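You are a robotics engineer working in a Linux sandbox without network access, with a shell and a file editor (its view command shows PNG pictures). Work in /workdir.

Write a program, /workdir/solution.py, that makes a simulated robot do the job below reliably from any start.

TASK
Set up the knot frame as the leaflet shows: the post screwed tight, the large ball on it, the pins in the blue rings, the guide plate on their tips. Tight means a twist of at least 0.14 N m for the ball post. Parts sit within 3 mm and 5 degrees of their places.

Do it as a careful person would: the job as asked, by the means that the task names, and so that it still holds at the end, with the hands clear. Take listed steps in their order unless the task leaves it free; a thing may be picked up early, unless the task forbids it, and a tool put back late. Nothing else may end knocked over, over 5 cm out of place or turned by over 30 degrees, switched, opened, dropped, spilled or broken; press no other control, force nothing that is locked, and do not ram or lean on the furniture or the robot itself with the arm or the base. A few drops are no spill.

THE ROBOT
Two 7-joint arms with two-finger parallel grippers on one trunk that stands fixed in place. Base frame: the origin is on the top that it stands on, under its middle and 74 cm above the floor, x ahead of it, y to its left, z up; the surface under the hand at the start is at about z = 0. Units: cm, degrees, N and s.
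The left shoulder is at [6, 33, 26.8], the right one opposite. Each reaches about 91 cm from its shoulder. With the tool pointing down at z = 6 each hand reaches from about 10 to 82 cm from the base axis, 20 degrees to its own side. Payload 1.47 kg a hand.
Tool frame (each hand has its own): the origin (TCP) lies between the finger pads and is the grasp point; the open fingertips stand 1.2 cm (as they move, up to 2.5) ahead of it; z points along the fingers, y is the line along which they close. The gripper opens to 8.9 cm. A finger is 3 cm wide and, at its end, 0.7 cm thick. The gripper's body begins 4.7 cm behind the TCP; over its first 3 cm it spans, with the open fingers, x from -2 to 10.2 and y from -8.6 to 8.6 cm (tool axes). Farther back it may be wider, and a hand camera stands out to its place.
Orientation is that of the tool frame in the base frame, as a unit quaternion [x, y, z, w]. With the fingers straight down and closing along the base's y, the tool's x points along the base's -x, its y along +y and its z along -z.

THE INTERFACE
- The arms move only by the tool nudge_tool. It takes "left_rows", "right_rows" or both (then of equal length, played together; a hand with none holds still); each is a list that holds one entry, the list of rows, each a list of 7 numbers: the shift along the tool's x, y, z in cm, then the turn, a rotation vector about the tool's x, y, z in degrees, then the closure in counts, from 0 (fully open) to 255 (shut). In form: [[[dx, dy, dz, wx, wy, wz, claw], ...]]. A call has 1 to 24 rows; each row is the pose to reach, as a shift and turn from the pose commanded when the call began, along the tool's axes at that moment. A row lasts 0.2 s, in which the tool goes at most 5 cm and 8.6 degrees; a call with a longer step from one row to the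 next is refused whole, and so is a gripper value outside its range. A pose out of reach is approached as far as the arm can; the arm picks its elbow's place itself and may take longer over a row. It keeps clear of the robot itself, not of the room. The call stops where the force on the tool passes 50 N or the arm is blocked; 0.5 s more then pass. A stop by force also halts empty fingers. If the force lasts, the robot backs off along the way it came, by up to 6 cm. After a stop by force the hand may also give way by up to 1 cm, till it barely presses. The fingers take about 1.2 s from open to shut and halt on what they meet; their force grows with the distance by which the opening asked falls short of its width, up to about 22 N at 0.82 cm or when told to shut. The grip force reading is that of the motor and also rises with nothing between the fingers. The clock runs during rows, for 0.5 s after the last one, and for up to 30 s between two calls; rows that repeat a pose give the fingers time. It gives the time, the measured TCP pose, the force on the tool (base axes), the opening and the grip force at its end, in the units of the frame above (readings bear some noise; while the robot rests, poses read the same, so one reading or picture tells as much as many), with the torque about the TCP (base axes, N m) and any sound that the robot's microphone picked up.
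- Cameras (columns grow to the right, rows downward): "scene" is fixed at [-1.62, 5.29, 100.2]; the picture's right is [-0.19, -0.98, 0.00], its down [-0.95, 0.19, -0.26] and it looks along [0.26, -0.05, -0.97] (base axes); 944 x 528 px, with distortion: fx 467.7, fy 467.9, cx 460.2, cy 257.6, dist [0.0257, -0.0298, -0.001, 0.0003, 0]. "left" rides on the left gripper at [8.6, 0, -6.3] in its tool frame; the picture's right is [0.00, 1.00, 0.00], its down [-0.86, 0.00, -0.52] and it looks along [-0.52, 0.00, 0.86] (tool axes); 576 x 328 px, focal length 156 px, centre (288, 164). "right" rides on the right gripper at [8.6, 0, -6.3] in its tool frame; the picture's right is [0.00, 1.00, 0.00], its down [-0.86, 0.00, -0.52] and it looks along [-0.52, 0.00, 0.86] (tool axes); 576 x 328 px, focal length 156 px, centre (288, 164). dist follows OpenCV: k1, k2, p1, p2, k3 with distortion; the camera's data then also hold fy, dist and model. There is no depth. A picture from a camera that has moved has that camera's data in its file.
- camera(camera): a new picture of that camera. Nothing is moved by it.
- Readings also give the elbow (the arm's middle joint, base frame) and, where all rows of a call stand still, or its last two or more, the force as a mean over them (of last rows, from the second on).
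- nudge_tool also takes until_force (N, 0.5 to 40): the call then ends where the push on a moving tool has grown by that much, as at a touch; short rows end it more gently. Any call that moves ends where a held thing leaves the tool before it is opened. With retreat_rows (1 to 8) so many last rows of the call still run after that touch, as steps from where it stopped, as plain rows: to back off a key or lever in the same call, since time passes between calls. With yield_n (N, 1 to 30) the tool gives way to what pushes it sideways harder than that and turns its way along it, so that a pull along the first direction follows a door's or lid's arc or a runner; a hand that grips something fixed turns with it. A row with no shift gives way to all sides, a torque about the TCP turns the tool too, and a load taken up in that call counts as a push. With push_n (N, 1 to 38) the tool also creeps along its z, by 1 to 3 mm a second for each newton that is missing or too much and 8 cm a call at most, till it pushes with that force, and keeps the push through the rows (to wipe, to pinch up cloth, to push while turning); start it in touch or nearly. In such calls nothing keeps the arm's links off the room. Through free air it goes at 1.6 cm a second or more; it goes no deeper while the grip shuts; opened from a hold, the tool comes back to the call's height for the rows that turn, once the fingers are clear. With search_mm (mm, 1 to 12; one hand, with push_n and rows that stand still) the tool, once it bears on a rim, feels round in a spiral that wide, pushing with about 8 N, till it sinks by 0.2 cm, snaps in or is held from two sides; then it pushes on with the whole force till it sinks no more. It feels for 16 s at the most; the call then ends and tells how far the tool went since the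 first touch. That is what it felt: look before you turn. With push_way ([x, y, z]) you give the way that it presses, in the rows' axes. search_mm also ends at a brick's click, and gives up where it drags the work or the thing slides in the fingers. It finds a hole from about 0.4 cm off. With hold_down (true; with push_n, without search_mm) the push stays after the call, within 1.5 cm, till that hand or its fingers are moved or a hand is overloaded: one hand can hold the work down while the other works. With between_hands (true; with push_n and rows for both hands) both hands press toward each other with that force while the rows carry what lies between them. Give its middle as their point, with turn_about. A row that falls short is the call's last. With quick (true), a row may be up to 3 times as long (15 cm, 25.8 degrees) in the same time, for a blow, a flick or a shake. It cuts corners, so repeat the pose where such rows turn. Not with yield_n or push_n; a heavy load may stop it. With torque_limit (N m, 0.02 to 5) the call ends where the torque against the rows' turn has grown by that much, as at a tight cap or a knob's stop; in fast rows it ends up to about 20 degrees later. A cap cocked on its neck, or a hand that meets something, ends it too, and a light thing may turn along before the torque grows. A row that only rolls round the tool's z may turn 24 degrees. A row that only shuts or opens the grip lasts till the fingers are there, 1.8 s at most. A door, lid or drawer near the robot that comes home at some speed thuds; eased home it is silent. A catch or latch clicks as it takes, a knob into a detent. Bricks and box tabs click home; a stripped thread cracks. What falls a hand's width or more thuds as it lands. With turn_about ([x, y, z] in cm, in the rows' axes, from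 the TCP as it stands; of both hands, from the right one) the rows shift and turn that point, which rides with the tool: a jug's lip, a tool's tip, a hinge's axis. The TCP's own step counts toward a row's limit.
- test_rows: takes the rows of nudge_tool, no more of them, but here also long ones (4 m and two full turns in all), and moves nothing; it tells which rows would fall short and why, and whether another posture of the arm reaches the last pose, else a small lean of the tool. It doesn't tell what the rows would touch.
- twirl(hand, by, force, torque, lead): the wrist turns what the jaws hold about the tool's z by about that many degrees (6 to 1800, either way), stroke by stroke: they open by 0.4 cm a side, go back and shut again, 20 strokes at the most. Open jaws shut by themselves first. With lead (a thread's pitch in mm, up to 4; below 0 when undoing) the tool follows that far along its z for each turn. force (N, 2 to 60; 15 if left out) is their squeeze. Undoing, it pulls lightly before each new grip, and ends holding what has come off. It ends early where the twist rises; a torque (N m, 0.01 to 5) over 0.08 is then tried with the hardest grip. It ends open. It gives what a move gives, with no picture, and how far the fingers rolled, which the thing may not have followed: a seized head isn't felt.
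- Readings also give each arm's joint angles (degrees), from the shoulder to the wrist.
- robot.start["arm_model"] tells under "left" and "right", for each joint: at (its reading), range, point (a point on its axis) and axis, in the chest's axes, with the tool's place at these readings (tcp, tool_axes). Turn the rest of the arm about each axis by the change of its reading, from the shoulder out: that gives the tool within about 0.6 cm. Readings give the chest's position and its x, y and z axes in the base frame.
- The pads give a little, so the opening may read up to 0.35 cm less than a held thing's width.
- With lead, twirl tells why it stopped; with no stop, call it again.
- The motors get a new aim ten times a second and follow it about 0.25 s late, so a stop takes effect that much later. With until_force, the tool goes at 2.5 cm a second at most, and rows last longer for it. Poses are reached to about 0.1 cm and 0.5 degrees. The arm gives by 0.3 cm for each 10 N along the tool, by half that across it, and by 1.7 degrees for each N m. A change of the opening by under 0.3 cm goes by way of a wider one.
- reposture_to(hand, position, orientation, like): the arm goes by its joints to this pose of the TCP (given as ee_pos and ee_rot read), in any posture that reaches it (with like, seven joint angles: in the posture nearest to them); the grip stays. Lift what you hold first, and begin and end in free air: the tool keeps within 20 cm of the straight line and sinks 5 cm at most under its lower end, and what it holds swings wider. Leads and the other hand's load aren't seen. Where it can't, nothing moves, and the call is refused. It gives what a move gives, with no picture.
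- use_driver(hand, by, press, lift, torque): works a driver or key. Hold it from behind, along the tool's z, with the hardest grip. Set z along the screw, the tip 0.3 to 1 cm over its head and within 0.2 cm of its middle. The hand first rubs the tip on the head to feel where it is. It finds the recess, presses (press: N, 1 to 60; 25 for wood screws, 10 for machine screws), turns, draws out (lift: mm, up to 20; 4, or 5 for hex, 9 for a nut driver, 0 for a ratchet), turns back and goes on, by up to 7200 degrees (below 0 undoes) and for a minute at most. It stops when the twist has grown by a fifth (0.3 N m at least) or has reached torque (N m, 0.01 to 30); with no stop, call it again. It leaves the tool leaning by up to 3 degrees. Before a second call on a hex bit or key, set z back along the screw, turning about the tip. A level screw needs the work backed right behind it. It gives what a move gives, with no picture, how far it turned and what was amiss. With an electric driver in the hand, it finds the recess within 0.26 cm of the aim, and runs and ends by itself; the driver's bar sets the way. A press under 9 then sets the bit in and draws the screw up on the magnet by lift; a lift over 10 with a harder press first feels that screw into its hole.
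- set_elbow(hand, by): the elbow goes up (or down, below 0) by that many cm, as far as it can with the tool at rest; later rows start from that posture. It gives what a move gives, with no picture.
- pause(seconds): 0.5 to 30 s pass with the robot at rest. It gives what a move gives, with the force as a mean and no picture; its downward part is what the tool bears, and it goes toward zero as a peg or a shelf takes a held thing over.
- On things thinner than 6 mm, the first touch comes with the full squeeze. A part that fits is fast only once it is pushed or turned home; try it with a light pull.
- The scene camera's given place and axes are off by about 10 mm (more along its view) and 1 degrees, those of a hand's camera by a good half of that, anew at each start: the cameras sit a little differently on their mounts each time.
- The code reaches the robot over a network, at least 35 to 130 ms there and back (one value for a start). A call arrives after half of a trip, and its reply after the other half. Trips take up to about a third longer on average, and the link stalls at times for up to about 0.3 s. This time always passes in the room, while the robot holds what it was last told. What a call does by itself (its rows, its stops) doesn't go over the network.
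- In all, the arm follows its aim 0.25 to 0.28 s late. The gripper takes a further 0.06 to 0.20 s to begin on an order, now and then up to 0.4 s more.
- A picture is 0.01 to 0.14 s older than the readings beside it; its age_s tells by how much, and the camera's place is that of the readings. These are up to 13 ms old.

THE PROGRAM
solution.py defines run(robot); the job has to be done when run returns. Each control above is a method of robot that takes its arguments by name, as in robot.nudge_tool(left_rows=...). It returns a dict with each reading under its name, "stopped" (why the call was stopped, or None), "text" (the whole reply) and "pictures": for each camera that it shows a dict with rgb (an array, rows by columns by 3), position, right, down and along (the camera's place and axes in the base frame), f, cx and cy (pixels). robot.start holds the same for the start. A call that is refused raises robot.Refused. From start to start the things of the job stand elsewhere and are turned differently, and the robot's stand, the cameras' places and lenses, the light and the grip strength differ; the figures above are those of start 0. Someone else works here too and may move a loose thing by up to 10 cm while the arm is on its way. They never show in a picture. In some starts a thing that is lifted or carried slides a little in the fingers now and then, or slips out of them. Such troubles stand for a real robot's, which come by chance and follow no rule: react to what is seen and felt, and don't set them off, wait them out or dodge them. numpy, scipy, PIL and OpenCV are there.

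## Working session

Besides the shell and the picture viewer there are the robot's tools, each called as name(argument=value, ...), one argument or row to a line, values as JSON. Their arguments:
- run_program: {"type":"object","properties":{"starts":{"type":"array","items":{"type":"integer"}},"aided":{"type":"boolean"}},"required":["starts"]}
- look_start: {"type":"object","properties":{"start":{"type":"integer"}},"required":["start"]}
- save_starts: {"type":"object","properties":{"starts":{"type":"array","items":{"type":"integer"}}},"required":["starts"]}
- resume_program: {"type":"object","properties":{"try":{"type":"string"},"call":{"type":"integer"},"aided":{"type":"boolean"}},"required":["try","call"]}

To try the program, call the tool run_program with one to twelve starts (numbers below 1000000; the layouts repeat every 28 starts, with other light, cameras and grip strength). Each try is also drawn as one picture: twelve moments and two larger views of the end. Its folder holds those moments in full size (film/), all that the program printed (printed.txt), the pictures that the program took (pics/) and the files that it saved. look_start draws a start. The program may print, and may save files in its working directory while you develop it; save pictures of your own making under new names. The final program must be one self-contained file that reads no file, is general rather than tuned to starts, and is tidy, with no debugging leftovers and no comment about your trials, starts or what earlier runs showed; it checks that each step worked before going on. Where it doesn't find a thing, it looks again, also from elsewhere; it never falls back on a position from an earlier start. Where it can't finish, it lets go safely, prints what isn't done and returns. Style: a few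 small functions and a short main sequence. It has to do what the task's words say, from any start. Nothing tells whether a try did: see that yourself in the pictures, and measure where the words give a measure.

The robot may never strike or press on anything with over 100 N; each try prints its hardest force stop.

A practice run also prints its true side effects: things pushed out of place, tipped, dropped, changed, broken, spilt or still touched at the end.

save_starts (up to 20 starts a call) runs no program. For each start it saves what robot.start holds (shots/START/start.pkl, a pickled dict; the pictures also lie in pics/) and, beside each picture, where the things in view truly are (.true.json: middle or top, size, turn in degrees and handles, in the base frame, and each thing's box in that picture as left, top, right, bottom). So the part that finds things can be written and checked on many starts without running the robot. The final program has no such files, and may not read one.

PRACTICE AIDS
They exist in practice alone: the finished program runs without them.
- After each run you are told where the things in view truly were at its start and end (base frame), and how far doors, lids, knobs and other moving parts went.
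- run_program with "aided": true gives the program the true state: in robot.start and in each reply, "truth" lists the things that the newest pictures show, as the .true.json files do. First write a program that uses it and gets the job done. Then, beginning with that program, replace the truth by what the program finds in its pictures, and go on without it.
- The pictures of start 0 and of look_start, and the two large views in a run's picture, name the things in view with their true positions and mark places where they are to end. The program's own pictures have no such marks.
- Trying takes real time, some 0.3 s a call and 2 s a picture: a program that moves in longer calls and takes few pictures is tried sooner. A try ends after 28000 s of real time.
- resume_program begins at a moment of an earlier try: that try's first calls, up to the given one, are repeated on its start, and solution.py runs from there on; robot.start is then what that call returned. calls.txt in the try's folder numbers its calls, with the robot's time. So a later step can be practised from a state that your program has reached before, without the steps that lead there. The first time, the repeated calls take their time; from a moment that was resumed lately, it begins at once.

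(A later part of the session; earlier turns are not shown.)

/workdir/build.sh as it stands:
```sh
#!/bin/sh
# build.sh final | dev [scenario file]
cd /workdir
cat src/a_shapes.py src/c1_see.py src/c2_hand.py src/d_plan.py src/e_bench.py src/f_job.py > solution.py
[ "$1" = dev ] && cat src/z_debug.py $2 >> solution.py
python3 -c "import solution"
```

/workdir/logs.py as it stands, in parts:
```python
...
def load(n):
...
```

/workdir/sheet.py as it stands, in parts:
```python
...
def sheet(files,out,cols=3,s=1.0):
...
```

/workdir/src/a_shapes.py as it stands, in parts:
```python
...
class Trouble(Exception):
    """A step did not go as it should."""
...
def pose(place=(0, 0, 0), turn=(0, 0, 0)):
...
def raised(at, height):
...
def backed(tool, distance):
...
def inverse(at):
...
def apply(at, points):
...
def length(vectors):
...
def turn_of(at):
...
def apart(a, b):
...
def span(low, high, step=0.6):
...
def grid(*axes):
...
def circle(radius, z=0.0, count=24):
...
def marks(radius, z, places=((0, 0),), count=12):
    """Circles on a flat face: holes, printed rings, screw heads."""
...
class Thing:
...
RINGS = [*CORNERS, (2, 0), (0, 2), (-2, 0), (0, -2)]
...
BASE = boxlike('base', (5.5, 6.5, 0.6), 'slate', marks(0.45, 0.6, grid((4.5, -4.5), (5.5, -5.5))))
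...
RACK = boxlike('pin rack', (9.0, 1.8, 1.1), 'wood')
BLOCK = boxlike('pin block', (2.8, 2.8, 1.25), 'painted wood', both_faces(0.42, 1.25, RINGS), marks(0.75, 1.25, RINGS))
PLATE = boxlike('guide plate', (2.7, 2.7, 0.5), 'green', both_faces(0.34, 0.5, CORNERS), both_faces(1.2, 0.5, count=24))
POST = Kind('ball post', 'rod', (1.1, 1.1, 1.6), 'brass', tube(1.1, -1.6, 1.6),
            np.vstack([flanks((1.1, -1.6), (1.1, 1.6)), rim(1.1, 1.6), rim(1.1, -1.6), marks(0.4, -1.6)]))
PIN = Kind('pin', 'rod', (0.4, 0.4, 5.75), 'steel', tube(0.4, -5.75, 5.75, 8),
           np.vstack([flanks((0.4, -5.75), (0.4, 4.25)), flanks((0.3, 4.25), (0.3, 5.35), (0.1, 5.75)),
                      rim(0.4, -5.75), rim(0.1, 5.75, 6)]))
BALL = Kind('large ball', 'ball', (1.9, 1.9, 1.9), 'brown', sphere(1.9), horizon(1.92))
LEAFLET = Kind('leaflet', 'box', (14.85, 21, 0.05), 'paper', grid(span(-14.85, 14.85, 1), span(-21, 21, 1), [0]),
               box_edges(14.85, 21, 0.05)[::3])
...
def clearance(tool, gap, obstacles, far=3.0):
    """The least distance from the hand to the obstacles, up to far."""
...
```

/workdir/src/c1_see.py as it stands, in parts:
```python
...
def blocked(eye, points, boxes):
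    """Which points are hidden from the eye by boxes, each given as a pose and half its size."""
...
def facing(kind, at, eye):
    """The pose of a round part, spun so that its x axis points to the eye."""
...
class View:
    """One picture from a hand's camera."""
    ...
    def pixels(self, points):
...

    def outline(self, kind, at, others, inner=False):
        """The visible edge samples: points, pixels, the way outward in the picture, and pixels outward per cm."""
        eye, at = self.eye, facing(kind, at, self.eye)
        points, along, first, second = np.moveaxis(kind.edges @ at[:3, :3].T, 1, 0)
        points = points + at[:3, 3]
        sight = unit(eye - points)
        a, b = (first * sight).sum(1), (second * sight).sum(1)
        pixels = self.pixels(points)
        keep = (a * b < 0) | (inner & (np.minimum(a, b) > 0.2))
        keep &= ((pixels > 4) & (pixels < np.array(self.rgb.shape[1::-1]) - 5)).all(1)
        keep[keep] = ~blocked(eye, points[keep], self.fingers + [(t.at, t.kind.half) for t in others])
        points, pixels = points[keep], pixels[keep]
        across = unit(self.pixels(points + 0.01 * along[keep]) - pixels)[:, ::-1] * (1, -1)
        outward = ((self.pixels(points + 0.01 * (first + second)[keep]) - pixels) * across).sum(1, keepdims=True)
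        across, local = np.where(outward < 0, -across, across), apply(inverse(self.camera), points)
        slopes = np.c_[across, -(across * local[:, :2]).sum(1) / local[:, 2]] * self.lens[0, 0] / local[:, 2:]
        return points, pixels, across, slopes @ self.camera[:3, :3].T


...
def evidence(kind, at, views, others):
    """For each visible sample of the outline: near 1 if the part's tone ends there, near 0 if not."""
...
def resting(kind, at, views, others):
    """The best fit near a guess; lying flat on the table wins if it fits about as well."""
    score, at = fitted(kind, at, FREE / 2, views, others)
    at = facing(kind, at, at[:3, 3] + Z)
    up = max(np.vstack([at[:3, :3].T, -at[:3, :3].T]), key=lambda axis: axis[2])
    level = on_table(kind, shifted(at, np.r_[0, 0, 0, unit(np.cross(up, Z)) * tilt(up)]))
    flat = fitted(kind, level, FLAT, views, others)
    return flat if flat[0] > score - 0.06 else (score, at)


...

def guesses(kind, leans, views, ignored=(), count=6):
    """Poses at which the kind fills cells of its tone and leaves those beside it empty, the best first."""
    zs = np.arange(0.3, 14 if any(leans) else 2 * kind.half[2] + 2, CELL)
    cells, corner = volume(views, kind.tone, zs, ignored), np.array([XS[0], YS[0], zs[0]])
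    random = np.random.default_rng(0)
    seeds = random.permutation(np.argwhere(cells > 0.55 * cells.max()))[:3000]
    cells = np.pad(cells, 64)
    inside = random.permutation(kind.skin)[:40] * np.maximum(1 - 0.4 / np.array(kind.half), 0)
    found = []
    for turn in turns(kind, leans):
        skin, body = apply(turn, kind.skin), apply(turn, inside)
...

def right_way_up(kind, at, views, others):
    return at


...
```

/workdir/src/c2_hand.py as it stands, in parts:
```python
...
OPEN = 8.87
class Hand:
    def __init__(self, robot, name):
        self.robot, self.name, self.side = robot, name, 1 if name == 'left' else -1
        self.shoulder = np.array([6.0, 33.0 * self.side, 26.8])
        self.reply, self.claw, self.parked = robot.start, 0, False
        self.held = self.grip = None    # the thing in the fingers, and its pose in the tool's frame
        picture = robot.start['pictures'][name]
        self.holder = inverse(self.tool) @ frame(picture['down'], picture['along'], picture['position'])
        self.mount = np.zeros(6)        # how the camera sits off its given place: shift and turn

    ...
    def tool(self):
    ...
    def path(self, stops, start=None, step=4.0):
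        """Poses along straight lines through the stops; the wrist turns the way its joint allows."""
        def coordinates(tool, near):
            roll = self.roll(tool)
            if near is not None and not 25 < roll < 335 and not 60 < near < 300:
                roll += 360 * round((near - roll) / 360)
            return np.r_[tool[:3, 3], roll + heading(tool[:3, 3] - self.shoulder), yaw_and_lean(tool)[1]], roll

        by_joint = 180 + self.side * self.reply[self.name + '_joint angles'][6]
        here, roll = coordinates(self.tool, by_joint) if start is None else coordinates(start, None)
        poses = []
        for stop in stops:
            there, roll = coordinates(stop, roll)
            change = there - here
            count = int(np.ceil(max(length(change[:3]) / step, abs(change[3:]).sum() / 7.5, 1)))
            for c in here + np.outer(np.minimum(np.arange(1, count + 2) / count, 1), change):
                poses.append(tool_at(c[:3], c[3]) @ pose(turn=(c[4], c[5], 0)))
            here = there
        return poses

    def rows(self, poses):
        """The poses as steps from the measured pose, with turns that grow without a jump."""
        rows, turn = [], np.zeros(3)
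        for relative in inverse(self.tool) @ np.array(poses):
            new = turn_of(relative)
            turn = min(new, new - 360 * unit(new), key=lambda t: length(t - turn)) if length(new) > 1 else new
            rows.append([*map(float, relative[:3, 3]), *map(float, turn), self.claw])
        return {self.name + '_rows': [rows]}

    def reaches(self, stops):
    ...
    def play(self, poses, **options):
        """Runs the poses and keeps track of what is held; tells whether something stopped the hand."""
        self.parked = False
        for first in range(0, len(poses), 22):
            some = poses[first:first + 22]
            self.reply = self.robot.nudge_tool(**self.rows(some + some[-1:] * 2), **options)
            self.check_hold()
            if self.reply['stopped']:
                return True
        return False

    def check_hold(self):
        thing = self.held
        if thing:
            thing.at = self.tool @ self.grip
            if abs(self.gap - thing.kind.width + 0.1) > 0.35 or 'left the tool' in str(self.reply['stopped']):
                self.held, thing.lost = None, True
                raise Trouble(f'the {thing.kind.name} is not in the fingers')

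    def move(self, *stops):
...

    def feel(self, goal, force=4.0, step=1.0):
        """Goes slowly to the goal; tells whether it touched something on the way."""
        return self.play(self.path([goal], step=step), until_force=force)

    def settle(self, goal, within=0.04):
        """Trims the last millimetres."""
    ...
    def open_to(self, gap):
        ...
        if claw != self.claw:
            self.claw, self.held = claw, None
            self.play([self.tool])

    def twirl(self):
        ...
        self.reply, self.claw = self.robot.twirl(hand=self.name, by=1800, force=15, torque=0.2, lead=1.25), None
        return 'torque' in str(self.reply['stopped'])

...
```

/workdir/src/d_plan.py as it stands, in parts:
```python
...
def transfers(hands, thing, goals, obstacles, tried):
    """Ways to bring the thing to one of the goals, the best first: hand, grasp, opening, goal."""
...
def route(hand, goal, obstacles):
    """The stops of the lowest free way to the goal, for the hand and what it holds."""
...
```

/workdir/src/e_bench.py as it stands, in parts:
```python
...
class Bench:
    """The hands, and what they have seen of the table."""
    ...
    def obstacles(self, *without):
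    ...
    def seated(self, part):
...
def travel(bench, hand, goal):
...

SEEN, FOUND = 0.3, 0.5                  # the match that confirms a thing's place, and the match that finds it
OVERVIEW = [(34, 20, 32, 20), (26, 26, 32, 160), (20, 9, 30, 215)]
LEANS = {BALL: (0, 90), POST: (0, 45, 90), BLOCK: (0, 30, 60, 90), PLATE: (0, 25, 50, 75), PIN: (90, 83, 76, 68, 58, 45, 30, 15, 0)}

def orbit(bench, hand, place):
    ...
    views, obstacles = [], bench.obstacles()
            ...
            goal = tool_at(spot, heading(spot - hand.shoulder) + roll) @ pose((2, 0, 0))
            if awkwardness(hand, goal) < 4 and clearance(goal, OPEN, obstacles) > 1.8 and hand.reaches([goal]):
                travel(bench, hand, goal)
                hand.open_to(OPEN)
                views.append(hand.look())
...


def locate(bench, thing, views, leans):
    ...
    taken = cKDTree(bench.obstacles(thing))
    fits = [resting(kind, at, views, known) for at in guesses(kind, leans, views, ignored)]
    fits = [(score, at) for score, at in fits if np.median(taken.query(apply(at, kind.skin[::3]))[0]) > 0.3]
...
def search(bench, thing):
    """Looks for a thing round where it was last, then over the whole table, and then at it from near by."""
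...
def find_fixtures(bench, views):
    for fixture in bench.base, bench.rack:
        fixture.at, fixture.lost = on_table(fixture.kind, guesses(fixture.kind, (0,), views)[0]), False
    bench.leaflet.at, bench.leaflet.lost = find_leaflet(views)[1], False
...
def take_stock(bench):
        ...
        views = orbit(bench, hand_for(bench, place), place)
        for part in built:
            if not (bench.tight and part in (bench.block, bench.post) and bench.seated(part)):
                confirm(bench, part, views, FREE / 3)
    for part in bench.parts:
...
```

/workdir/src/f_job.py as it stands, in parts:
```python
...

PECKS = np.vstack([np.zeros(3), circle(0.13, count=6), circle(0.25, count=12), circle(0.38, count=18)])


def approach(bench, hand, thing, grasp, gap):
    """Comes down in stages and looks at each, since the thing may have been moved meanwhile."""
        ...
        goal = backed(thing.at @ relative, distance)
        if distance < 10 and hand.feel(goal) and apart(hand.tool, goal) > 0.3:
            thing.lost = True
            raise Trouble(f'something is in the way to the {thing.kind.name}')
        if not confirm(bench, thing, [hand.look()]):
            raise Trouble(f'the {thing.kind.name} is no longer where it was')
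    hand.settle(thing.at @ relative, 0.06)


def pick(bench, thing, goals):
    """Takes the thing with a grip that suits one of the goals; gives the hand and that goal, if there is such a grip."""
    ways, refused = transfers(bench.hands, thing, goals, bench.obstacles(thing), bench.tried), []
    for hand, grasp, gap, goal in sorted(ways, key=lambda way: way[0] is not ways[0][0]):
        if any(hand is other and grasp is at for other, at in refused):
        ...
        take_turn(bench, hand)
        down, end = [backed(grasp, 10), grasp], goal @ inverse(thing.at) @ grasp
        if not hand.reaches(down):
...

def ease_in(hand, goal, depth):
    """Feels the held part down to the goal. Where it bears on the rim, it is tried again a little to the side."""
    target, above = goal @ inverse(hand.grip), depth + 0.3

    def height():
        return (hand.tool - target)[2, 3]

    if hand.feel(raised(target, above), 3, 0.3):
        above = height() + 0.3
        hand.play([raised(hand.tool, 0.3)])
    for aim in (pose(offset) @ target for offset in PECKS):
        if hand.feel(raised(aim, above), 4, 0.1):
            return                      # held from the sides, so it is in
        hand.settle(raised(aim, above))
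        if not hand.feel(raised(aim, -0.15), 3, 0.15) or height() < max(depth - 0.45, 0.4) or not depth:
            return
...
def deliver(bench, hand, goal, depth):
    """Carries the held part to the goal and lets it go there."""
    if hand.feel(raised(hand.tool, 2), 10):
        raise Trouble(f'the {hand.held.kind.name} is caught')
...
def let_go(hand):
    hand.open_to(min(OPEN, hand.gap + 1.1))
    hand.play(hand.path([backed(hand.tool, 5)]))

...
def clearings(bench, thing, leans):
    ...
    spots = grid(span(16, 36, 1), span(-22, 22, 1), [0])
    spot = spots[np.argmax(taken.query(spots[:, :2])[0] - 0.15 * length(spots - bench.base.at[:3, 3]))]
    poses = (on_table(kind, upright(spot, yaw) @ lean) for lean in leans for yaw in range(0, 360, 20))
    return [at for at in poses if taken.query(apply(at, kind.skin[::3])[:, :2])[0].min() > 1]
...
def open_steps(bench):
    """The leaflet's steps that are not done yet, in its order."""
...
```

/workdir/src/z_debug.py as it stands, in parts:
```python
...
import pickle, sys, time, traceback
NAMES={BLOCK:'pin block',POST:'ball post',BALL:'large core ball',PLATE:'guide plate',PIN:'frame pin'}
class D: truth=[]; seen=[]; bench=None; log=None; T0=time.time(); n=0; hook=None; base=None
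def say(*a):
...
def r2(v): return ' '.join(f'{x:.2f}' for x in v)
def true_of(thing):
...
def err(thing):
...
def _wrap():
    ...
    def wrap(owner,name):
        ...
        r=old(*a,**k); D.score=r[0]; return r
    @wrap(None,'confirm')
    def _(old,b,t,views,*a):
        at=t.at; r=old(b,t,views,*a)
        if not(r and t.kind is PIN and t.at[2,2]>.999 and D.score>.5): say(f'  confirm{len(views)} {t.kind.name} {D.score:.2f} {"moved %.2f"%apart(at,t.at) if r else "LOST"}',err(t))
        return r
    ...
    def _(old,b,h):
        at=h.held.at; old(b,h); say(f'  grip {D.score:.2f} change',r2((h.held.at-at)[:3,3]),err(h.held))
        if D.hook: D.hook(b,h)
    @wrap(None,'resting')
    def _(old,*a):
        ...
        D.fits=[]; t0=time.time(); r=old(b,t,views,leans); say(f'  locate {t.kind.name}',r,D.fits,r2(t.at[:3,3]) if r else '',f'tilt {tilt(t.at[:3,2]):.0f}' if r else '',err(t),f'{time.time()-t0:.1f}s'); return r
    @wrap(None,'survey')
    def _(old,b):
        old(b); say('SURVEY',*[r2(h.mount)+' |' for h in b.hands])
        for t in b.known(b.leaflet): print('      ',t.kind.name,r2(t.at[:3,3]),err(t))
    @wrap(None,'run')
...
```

```bash
cd /workdir && cat > off.py <<'E'
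import numpy as np,cv2,time,types,sys
from logs import load,bgr
from sheet import sheet
np.set_printoptions(suppress=True,precision=2,linewidth=200)
exec(''.join(open(f'src/{f}.py').read() for f in('a_shapes','c1_see','c2_hand','d_plan','e_bench','f_job')))
KINDS={k.name:k for k in(BASE,RACK,LEAFLET,BLOCK,POST,BALL,PLATE,PIN)}
NAMES={BLOCK:'pin block',POST:'ball post',BALL:'large core ball',PLATE:'guide plate',PIN:'frame pin'}
def view(L,i):
    e=L[i]; m=[x['mount'] for x in L if x['hand']==e['hand']][-1]
    class H: tool,gap,holder,mount=e['tool'],e['gap'],e['holder'],m
    v=View(H,e['pic']); v.e=e; return v
def belief(e): return [Thing(KINDS[n],a,l) for n,a,l in e['belief']]
def known(e): return [t for t in belief(e) if not t.lost]
def draw(v,things,s=3,box=None,others=(),inner=True):
    im=cv2.resize(v.rgb[...,::-1].astype(np.uint8),None,fx=s,fy=s,interpolation=cv2.INTER_CUBIC)
    for t in things:
        p,px,ac,_=v.outline(t.kind,t.at,[o for o in list(things)+list(others) if o is not t],inner)
        for q in px: cv2.circle(im,tuple(np.round(((q+.5)*s-.5)*16).astype(int)),12,(0,255,0),-1,cv2.LINE_AA,4)
    if box:
        c=(v.pixels(things[0].at[:3,3])*s).astype(int); c=np.clip(c,box//2,np.array(im.shape[1::-1])-box//2); im=im[c[1]-box//2:c[1]+box//2,c[0]-box//2:c[0]+box//2]
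    cv2.putText(im,str(v.e['i']),(3,14),0,.5,(0,255,255),1)
    return im
E
python3 - <<'E'
from off import *
L=load(14); ims=[]
for i in (89,90,91):
    v=view(L,i); K=known(L[i]); b=[t for t in K if t.kind is BALL][0]; O=[t for t in K if t is not b]
    print(np.array(evidence(BALL,b.at,[v],O))); ims.append(draw(v,[b],5,400,O))
for i in (52,60,53):
    v=view(L,i); K=known(L[i]); b=min([t for t in K if t.kind is PIN],key=lambda t:apart(t.at,v.tool)); O=[t for t in K if t is not b]
    print(np.array(evidence(PIN,b.at,[v],O)).round(1)); ims.append(draw(v,[b],5,400,O))
sheet(ims,'v/a.png',3,1)
E
```

```text
[-0.   -0.   -0.58 -0.65 -0.32 -0.18  0.19  0.29  0.13  0.    0.  ]
[ 0.67  0.82  0.87  0.86 -0.07  0.4   0.02  0.81  0.01 -0.  ]
[0.66 0.6  0.47 0.76 0.89 0.91 0.9  0.24 0.16 0.8  0.03]
[0.  0.  0.  0.  0.  0.  0.  0.  0.  0.  0.  0.  0.  0.  0.  0.  0.  0.  0.  0.  1.  1.  1.  1.  0.  0.  0.  0.  0.  0.  0.  0.  0.  0.  0.  0.  0.  0.  0.  0.  0.  0.  0.  0.  1.  1.  1.  1.  1.
 1.  1.  1.  1.  1.  1.  1.  1.  1.  0.3 1.  1.  1.  1. ]
[0.  0.  0.  0.  0.  0.  0.  0.  0.  0.  0.  0.  0.  0.  0.  1.  1.  0.  0.  0.  1.  1.  1.  1.  0.  0.  0.  0.  0.  0.  0.  0.  0.  0.  0.  0.  0.  0.  0.  1.  1.  0.  0.  0.  1.  1.  1.  1.  1.
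 1.  1.  1.  1.  1.  1.  1.  1.  1.  1.  1.  1.  0.7 1. ]
[0.  0.  0.  0.  0.  0.  0.  1.  1.  1.  1.  1.  1.  1.  1.  1.  1.  1.  1.  0.  0.  0.  0.  0.  0.  0.  1.  1.  1.  1.  1.  1.  1.  1.  1.  1.  1.  1.  1.  1.  1.  1.  1.  1.  1.  1.  1.  1.  1.
 1.  1.  0.8 1. ]
```

View /workdir/v/a.png

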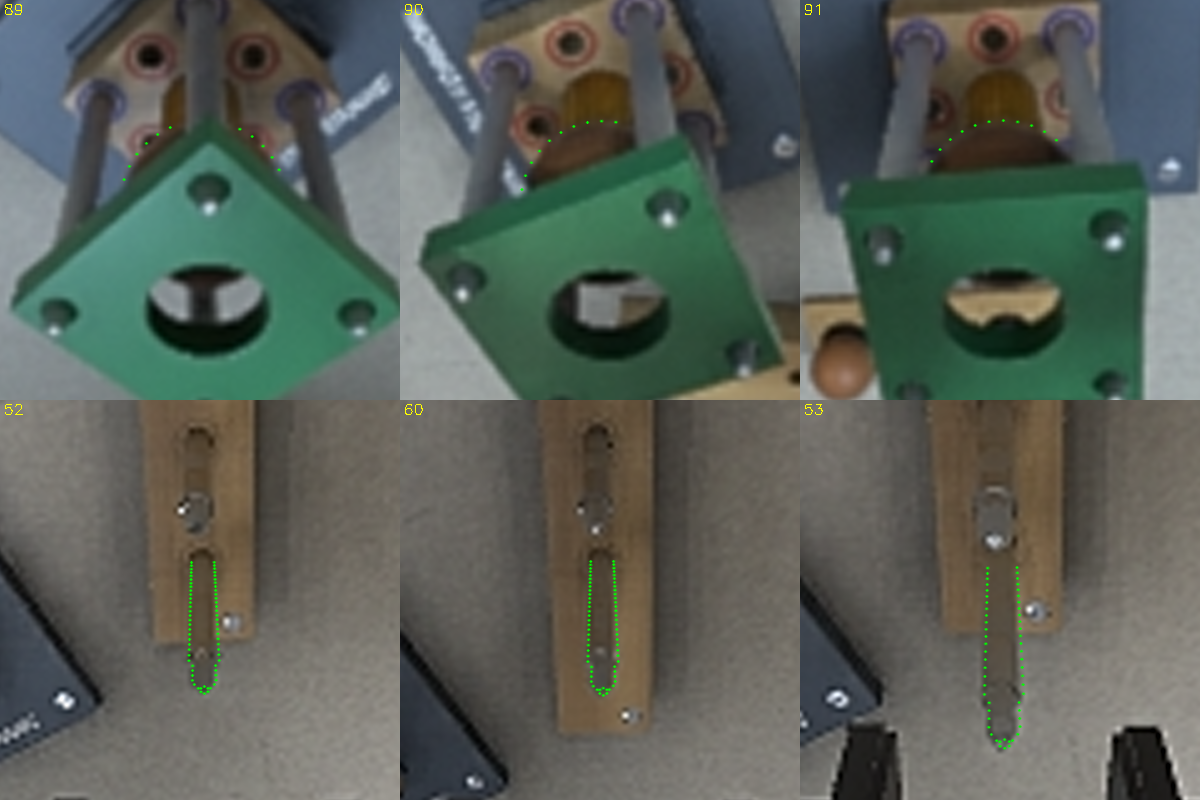

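```bash
cd /workdir && cat > ed.py <<'E'
def sub(f,*pairs):
    p=f'/workdir/src/{f}.py'; s=open(p).read()
    for a,b in zip(pairs[::2],pairs[1::2]):
        assert s.count(a)==1,(s.count(a),a[:80]); s=s.replace(a,b)
    open(p,'w').write(s)
def func(f,name,new,indent=''):
    "replace a whole def"
    import re
    p=f'/workdir/src/{f}.py'; s=open(p).read()
    m=re.search(rf'^{indent}def {name}\(.*?(?=^\n*(?:{indent}\S|\S)(?<!\n\n\n\n)|\Z)'.replace('.*?','[^\n]*\n(?:(?:'+indent+'    [^\n]*)?\n)*?'),s,re.M); assert m,name
    s=s[:m.start()]+new.strip('\n')+('\n' if new.strip() else '')+s[m.end():]
    open(p,'w').write(re.sub(r'\n{4,}','\n\n\n',s))
E
python3 - <<'E'
from ed import *
sub('c2_hand',
"        self.held = self.grip = None ","        self.aim = self.tool            # the pose last commanded\n        self.held = self.grip = None ",
"coordinates(self.tool, by_joint)","coordinates(self.aim, by_joint)",
"as steps from the measured pose","as steps from the commanded pose",
"inverse(self.tool) @ np.array(poses)","inverse(self.aim) @ np.array(poses)",
"            self.check_hold()\n            if self.reply","            self.follow(some[-1])\n            self.check_hold()\n            if self.reply",
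"    def check_hold(self):",'''    def follow(self, goal):
        """Keeps track of the commanded pose, which the arm misses by a little each time."""
        error = inverse(goal) @ self.tool
        arrived = not self.reply['stopped'] and length(error[:3, 3]) < 0.4 and length(turn_of(error)) < 2
        self.aim = goal @ pose(0.3 * error[:3, 3], 0.3 * turn_of(error)) if arrived else self.tool

    def check_hold(self):''',
"            self.play([self.tool])","            self.play([self.aim])",
"        return 'torque' in str","        self.aim = self.tool\n        return 'torque' in str",
'''    def feel(self, goal, force=4.0, step=1.0):
        """Goes slowly to the goal; tells whether it touched something on the way."""
        return self.play(self.path([goal], step=step), until_force=force)''','''    def feel(self, *stops, force=4.0, step=1.0):
        """Goes slowly through the stops; tells whether it touched something on the way."""
        return self.play(self.path(stops, step=step), until_force=force)''')
func('c2_hand','settle','','    ')
sub('c1_see',
"    at = facing(kind, at, at[:3, 3] + Z)\n","    at = at if kind is BALL else facing(kind, at, at[:3, 3] + Z)\n",
"def guesses(kind, leans, views, ignored=(), count=6):","def guesses(kind, leans, views, top, ignored=(), count=6):",
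"14 if any(leans) else 2 * kind.half[2] + 2","top",
"    def outline(self",'''    def sees(self, points, things):
        pixels = self.pixels(points)
        seen = ((pixels > 4) & (pixels < np.array(self.rgb.shape[1::-1]) - 5)).all(1)
        seen[seen] = ~blocked(self.eye, points[seen], self.fingers + [(thing.at, thing.kind.half) for thing in things])
        return seen

    def values(self, image, points, things):
        """The image's values at these points; not a number where they are hidden."""
        values = cv2.remap(image, self.pixels(points)[None].astype(np.float32), None, cv2.INTER_LINEAR)[0]
        values[~self.sees(points, things)] = np.nan
        return values

    def outline(self''',
'''        pixels = self.pixels(points)
        keep = (a * b < 0) | (inner & (np.minimum(a, b) > 0.2))
        keep &= ((pixels > 4) & (pixels < np.array(self.rgb.shape[1::-1]) - 5)).all(1)
        keep[keep] = ~blocked(eye, points[keep], self.fingers + [(t.at, t.kind.half) for t in others])
        points, pixels = points[keep], pixels[keep]
''','''        keep = (a * b < 0) | (inner & (np.minimum(a, b) > 0.2))
        keep[keep] = self.sees(points[keep], others)
        points, pixels = points[keep], self.pixels(points[keep])
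''')
func('c1_see','right_way_up','''
def top_sign(kind, at, view, others):
    """Above 0 if this end of the part looks like its top: painted rings, no dark bore, a thinner tip."""
    def seen(image, points):
        return view.values(image, apply(facing(kind, at, view.eye), points), [*others, Thing(kind, at)][:len(others) + (kind is not PIN)])

    if kind is BLOCK:
        return np.nansum(seen(view.tones['paint'], marks(0.62, 1.25, RINGS)[:, 0]) - 0.25) / 50
    if kind is POST:
        return 0.4 + seen(view.colour, circle(0.12, 1.6))[:, 2].mean() - np.median(seen(view.colour, circle(0.7, 1.6))[:, 2])
    tip, shaft = (seen(view.colour, grid([0], span(-0.45, 0.45, 0.1), z + span(-0.3, 0.3, 0.15))).reshape(10, -1, 3).mean(1) for z in (5, 3.5))
    return length(tip - shaft).mean() - 0.08


def right_way_up(kind, at, views, others):
    both = at, at @ pose(turn=(0, 180, 0))
    if kind in (BALL, PLATE) or (kind is PIN and abs(at[2, 2]) > 0.999):
        return max(both, key=lambda at: at[2, 2])
    return max(both, key=lambda at: np.nansum([top_sign(kind, at, view, others) for view in views]) + 0.01 * at[2, 2])
''')
sub('e_bench',
"SEEN, FOUND = 0.3, 0.5 ","SEEN, FOUND = 0.2, 0.5 ",
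"BALL: (0, 90)","BALL: (0,)",
"guesses(kind, leans, views, ignored)","guesses(kind, leans, views, 14, ignored)",
"guesses(fixture.kind, (0,), views)","guesses(fixture.kind, (0,), views, 4)",
"clearance(goal, OPEN, obstacles) > 1.8 and hand.reaches([goal]):\n                travel(bench, hand, goal)\n",
"clearance(goal, OPEN, obstacles) > 1.8 and hand.reaches(way := route(hand, goal, obstacles)):\n                hand.move(*way)\n",
'''        for part in built:
            if not (bench.tight and part in (bench.block, bench.post) and bench.seated(part)):
''','''        fast = [bench.block, bench.post] * bench.tight + [bench.ball] * all(map(bench.seated, bench.pins))
        for part in built:
            if not (part in fast and bench.seated(part)):
''')
sub('f_job',
"PECKS = np.vstack([np.zeros(3), circle(0.13, count=6), circle(0.25, count=12), circle(0.38, count=18)])\n\n\n","",
"    hand.settle(thing.at @ relative, 0.06)\n","    if apart(hand.tool, thing.at @ relative) > 0.12:\n        hand.feel(thing.at @ relative)\n",
"        if distance < 10 and hand.feel(goal) and apart(hand.tool, goal) > 0.3:\n","        hand.feel(goal)\n        if apart(hand.tool, goal) > 0.4:\n",
"down, end = [backed(grasp, 10), grasp],","down, end = [*route(hand, backed(grasp, 10), obstacles), grasp],",
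"    ways, refused = transfers(bench.hands, thing, goals, bench.obstacles(thing), bench.tried), []\n","    obstacles = bench.obstacles()\n    ways, refused = transfers(bench.hands, thing, goals, bench.obstacles(thing), bench.tried), []\n",
"hand.feel(raised(hand.tool, 2), 10)","hand.feel(raised(hand.aim, 2), force=10)",
"backed(hand.tool, 5)","backed(hand.aim, 5)",
"    spot = spots[np.argmax(taken.query(spots[:, :2])[0] - 0.15 * length(spots - bench.base.at[:3, 3]))]\n",
"    spots = spots[length(abs(spots) - (6, 33, 0)) > 25]\n    spot = spots[np.argmax(taken.query(spots[:, :2])[0] - 0.15 * length(spots - bench.base.at[:3, 3]))]\n")
func('f_job','ease_in','''
def ease_in(hand, goal, depth):
    """Feels the held part down to the goal. Where it bears on the rim, it is tried again at the likeliest other spot."""
    target = goal @ inverse(hand.grip)
    offsets = grid(span(-0.7, 0.7, 0.04), span(-0.7, 0.7, 0.04), [0])
    odds, held_in = 1 / (0.012 + length(offsets) ** 2) ** 2, False
    for _ in range(30):
        down = raised(hand.aim, (target - hand.aim)[2, 3] - 0.15)
        touched, miss = hand.feel(down, force=6, step=0.15), (hand.tool - target)[:3, 3]
        if not touched or held_in or not depth or miss[2] < max(depth - 0.8, 0.45):
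            return
        odds *= 1 - 0.85 * np.exp(-(length((offsets - miss)[:, :2]) / 0.1) ** 2)
        held_in = hand.feel(raised(hand.aim, 0.5), raised(pose(offsets[odds.argmax()]) @ target, miss[2] + 0.5), force=5, step=0.25)
    raise Trouble(f'the {hand.held.kind.name} does not go in')
''')
sub('z_debug',"    @wrap(None,'survey')",'''    @wrap(None,'right_way_up')
    def _(old,kind,at,views,others):
        r=old(kind,at,views,others)
        if kind in(BLOCK,POST) or (kind is PIN and abs(at[2,2])<.999): say('    signs',*[r2([top_sign(kind,a,v,others) for v in views[:3]])+' |' for a in(r,r@pose(turn=(0,180,0)))])
        return r
    @wrap(None,'survey')''',"        if D.hook: D.hook(b,h)\n","",
"confirm')\n    def _(old,b,t,views,*a):\n        at=t.at; r=old(b,t,views,*a)\n        if not(r and t.kind is PIN and t.at[2,2]>.999 and D.score>.5):",
"confirm')\n    def _(old,b,t,views,*a):\n        at=t.at; r=old(b,t,views,*a)\n        if not(r and D.score>(.4 if t.kind is PIN else .65) and apart(at,t.at)<.15) or len(views)>1 and t.kind in(BLOCK,PLATE):",
"say(f'  grip {D.score:.2f} change',r2((h.held.at-at)[:3,3]),err(h.held))","tr=true_of(h.held)\n        if D.score<.5 or apart(at,h.held.at)>.15 or (tr and length(h.held.at[:3,3]-tr['centre'])>.15): say(f'  grip {D.score:.2f} change',r2((h.held.at-at)[:3,3]),err(h.held))",
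"print('      ',t.kind.name,r2(t.at[:3,3]),err(t))","t.kind is PIN or print('      ',t.kind.name,r2(t.at[:3,3]),err(t))")
E
cat > scen/drop.py <<'E'
DROPS={BLOCK:1,POST:1,BALL:1,PIN:3,PLATE:1}
_deliver=deliver
def deliver(bench,hand,goal,depth):
    thing=hand.held; rng=np.random.default_rng(int(abs(hand.tool[:3,3]).sum()*1000))
    if DROPS[thing.kind]<=0 or length((goal-bench.base.at)[:2,3])>4 or getattr(thing,'dropped',0)>=(1 if thing.kind is PIN else 9): return _deliver(bench,hand,goal,depth)
    DROPS[thing.kind]-=1; thing.dropped=getattr(thing,'dropped',0)+1
    hand.feel(raised(hand.aim,2),force=10)
    P=hand.path(route(hand,raised(goal,depth+2.5)@inverse(hand.grip),bench.obstacles(thing)),step=2.5); P+=P[-1:]*7
    k=rng.integers(2,len(P)-4)
    if k>14: hand.play(P[:k-12]); P=P[k-12:]; k=12
    P=P[:k+5]; rows=hand.rows(P)
    for r in rows[hand.name+'_rows'][0][k:]: r[6]=int((OPEN-thing.kind.width-.35)/.0351)
    hand.reply=hand.robot.nudge_tool(**rows); hand.follow(P[-1]); thing.at=hand.tool@hand.grip; hand.held=None; hand.claw=None; thing.lost=True
    say('FORCED DROP',thing.kind.name,r2(thing.at[:3,3])); hand.robot.pause(seconds=2)
    raise Trouble(f'forced drop {rng.random():.3f}')
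def scenario(robot):
    bench, troubles = Bench(robot), []
    def attempt(action, *args):
        try:
            action(bench, *args); return True
        except (Trouble, robot.Refused) as trouble:
            say('Trouble:', trouble); troubles.append(str(trouble)); return False
    for _ in range(60):
        looked = attempt(take_stock)
        steps = list(open_steps(bench).values())
        if (looked and not steps) or max(map(troubles.count, troubles), default=0) > 1: break
        if not (looked and attempt(steps[0])): attempt(free_hands)
    print('NOT DONE',list(open_steps(bench)))
E
./build.sh dev scen/drop.py; sed -n '/def ease_in/,/^def deliver/p' src/f_job.py | tail -8; grep -n "def " src/c2_hand.py
```

```text
        if not touched or held_in or not depth or miss[2] < max(depth - 0.8, 0.45):
            return
        odds *= 1 - 0.85 * np.exp(-(length((offsets - miss)[:, :2]) / 0.1) ** 2)
        held_in = hand.feel(raised(hand.aim, 0.5), raised(pose(offsets[odds.argmax()]) @ target, miss[2] + 0.5), force=5, step=0.25)
    raise Trouble(f'the {hand.held.kind.name} does not go in')


def deliver(bench, hand, goal, depth):
9:    def __init__(self, robot, name):
20:    def tool(self):
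26:    def gap(self):
29:    def look(self):
32:    def mirrored(self, x, y, z, yaw):
35:    def roll(self, tool):
39:    def path(self, stops, start=None, step=4.0):
41:        def coordinates(tool, near):
59:    def rows(self, poses):
68:    def reaches(self, stops):
76:    def play(self, poses, **options):
88:    def follow(self, goal):
94:    def check_hold(self):
102:    def move(self, *stops):
107:    def feel(self, *stops, force=4.0, step=1.0):
112:    def open_to(self, gap):
118:    def twirl(self):
124:    def grasp(self, thing):
```

```bash
cd /workdir && ls && cat build.sh && wc -l src/*.py
```

```text
aid.py
ba.py
build.sh
c0.npy
col.py
ed.py
lib0.py
logs.py
off.py
old
pics
runs
scen
sheet.py
shots
solution.py
src
start0
t1.py
t2.py
t3.py
t4.py
t5.py
t6.py
t7.py
t8.py
t9.py
tools_view.py
v
#!/bin/sh
# build.sh final | dev [scenario file]
cd /workdir
cat src/a_shapes.py src/c1_see.py src/c2_hand.py src/d_plan.py src/e_bench.py src/f_job.py > solution.py
[ "$1" = dev ] && cat src/z_debug.py $2 >> solution.py
python3 -c "import solution"
  272 src/a_shapes.py
  330 src/c1_see.py
  129 src/c2_hand.py
  123 src/d_plan.py
  185 src/e_bench.py
  192 src/f_job.py
  100 src/z_debug.py
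 1331 total
```

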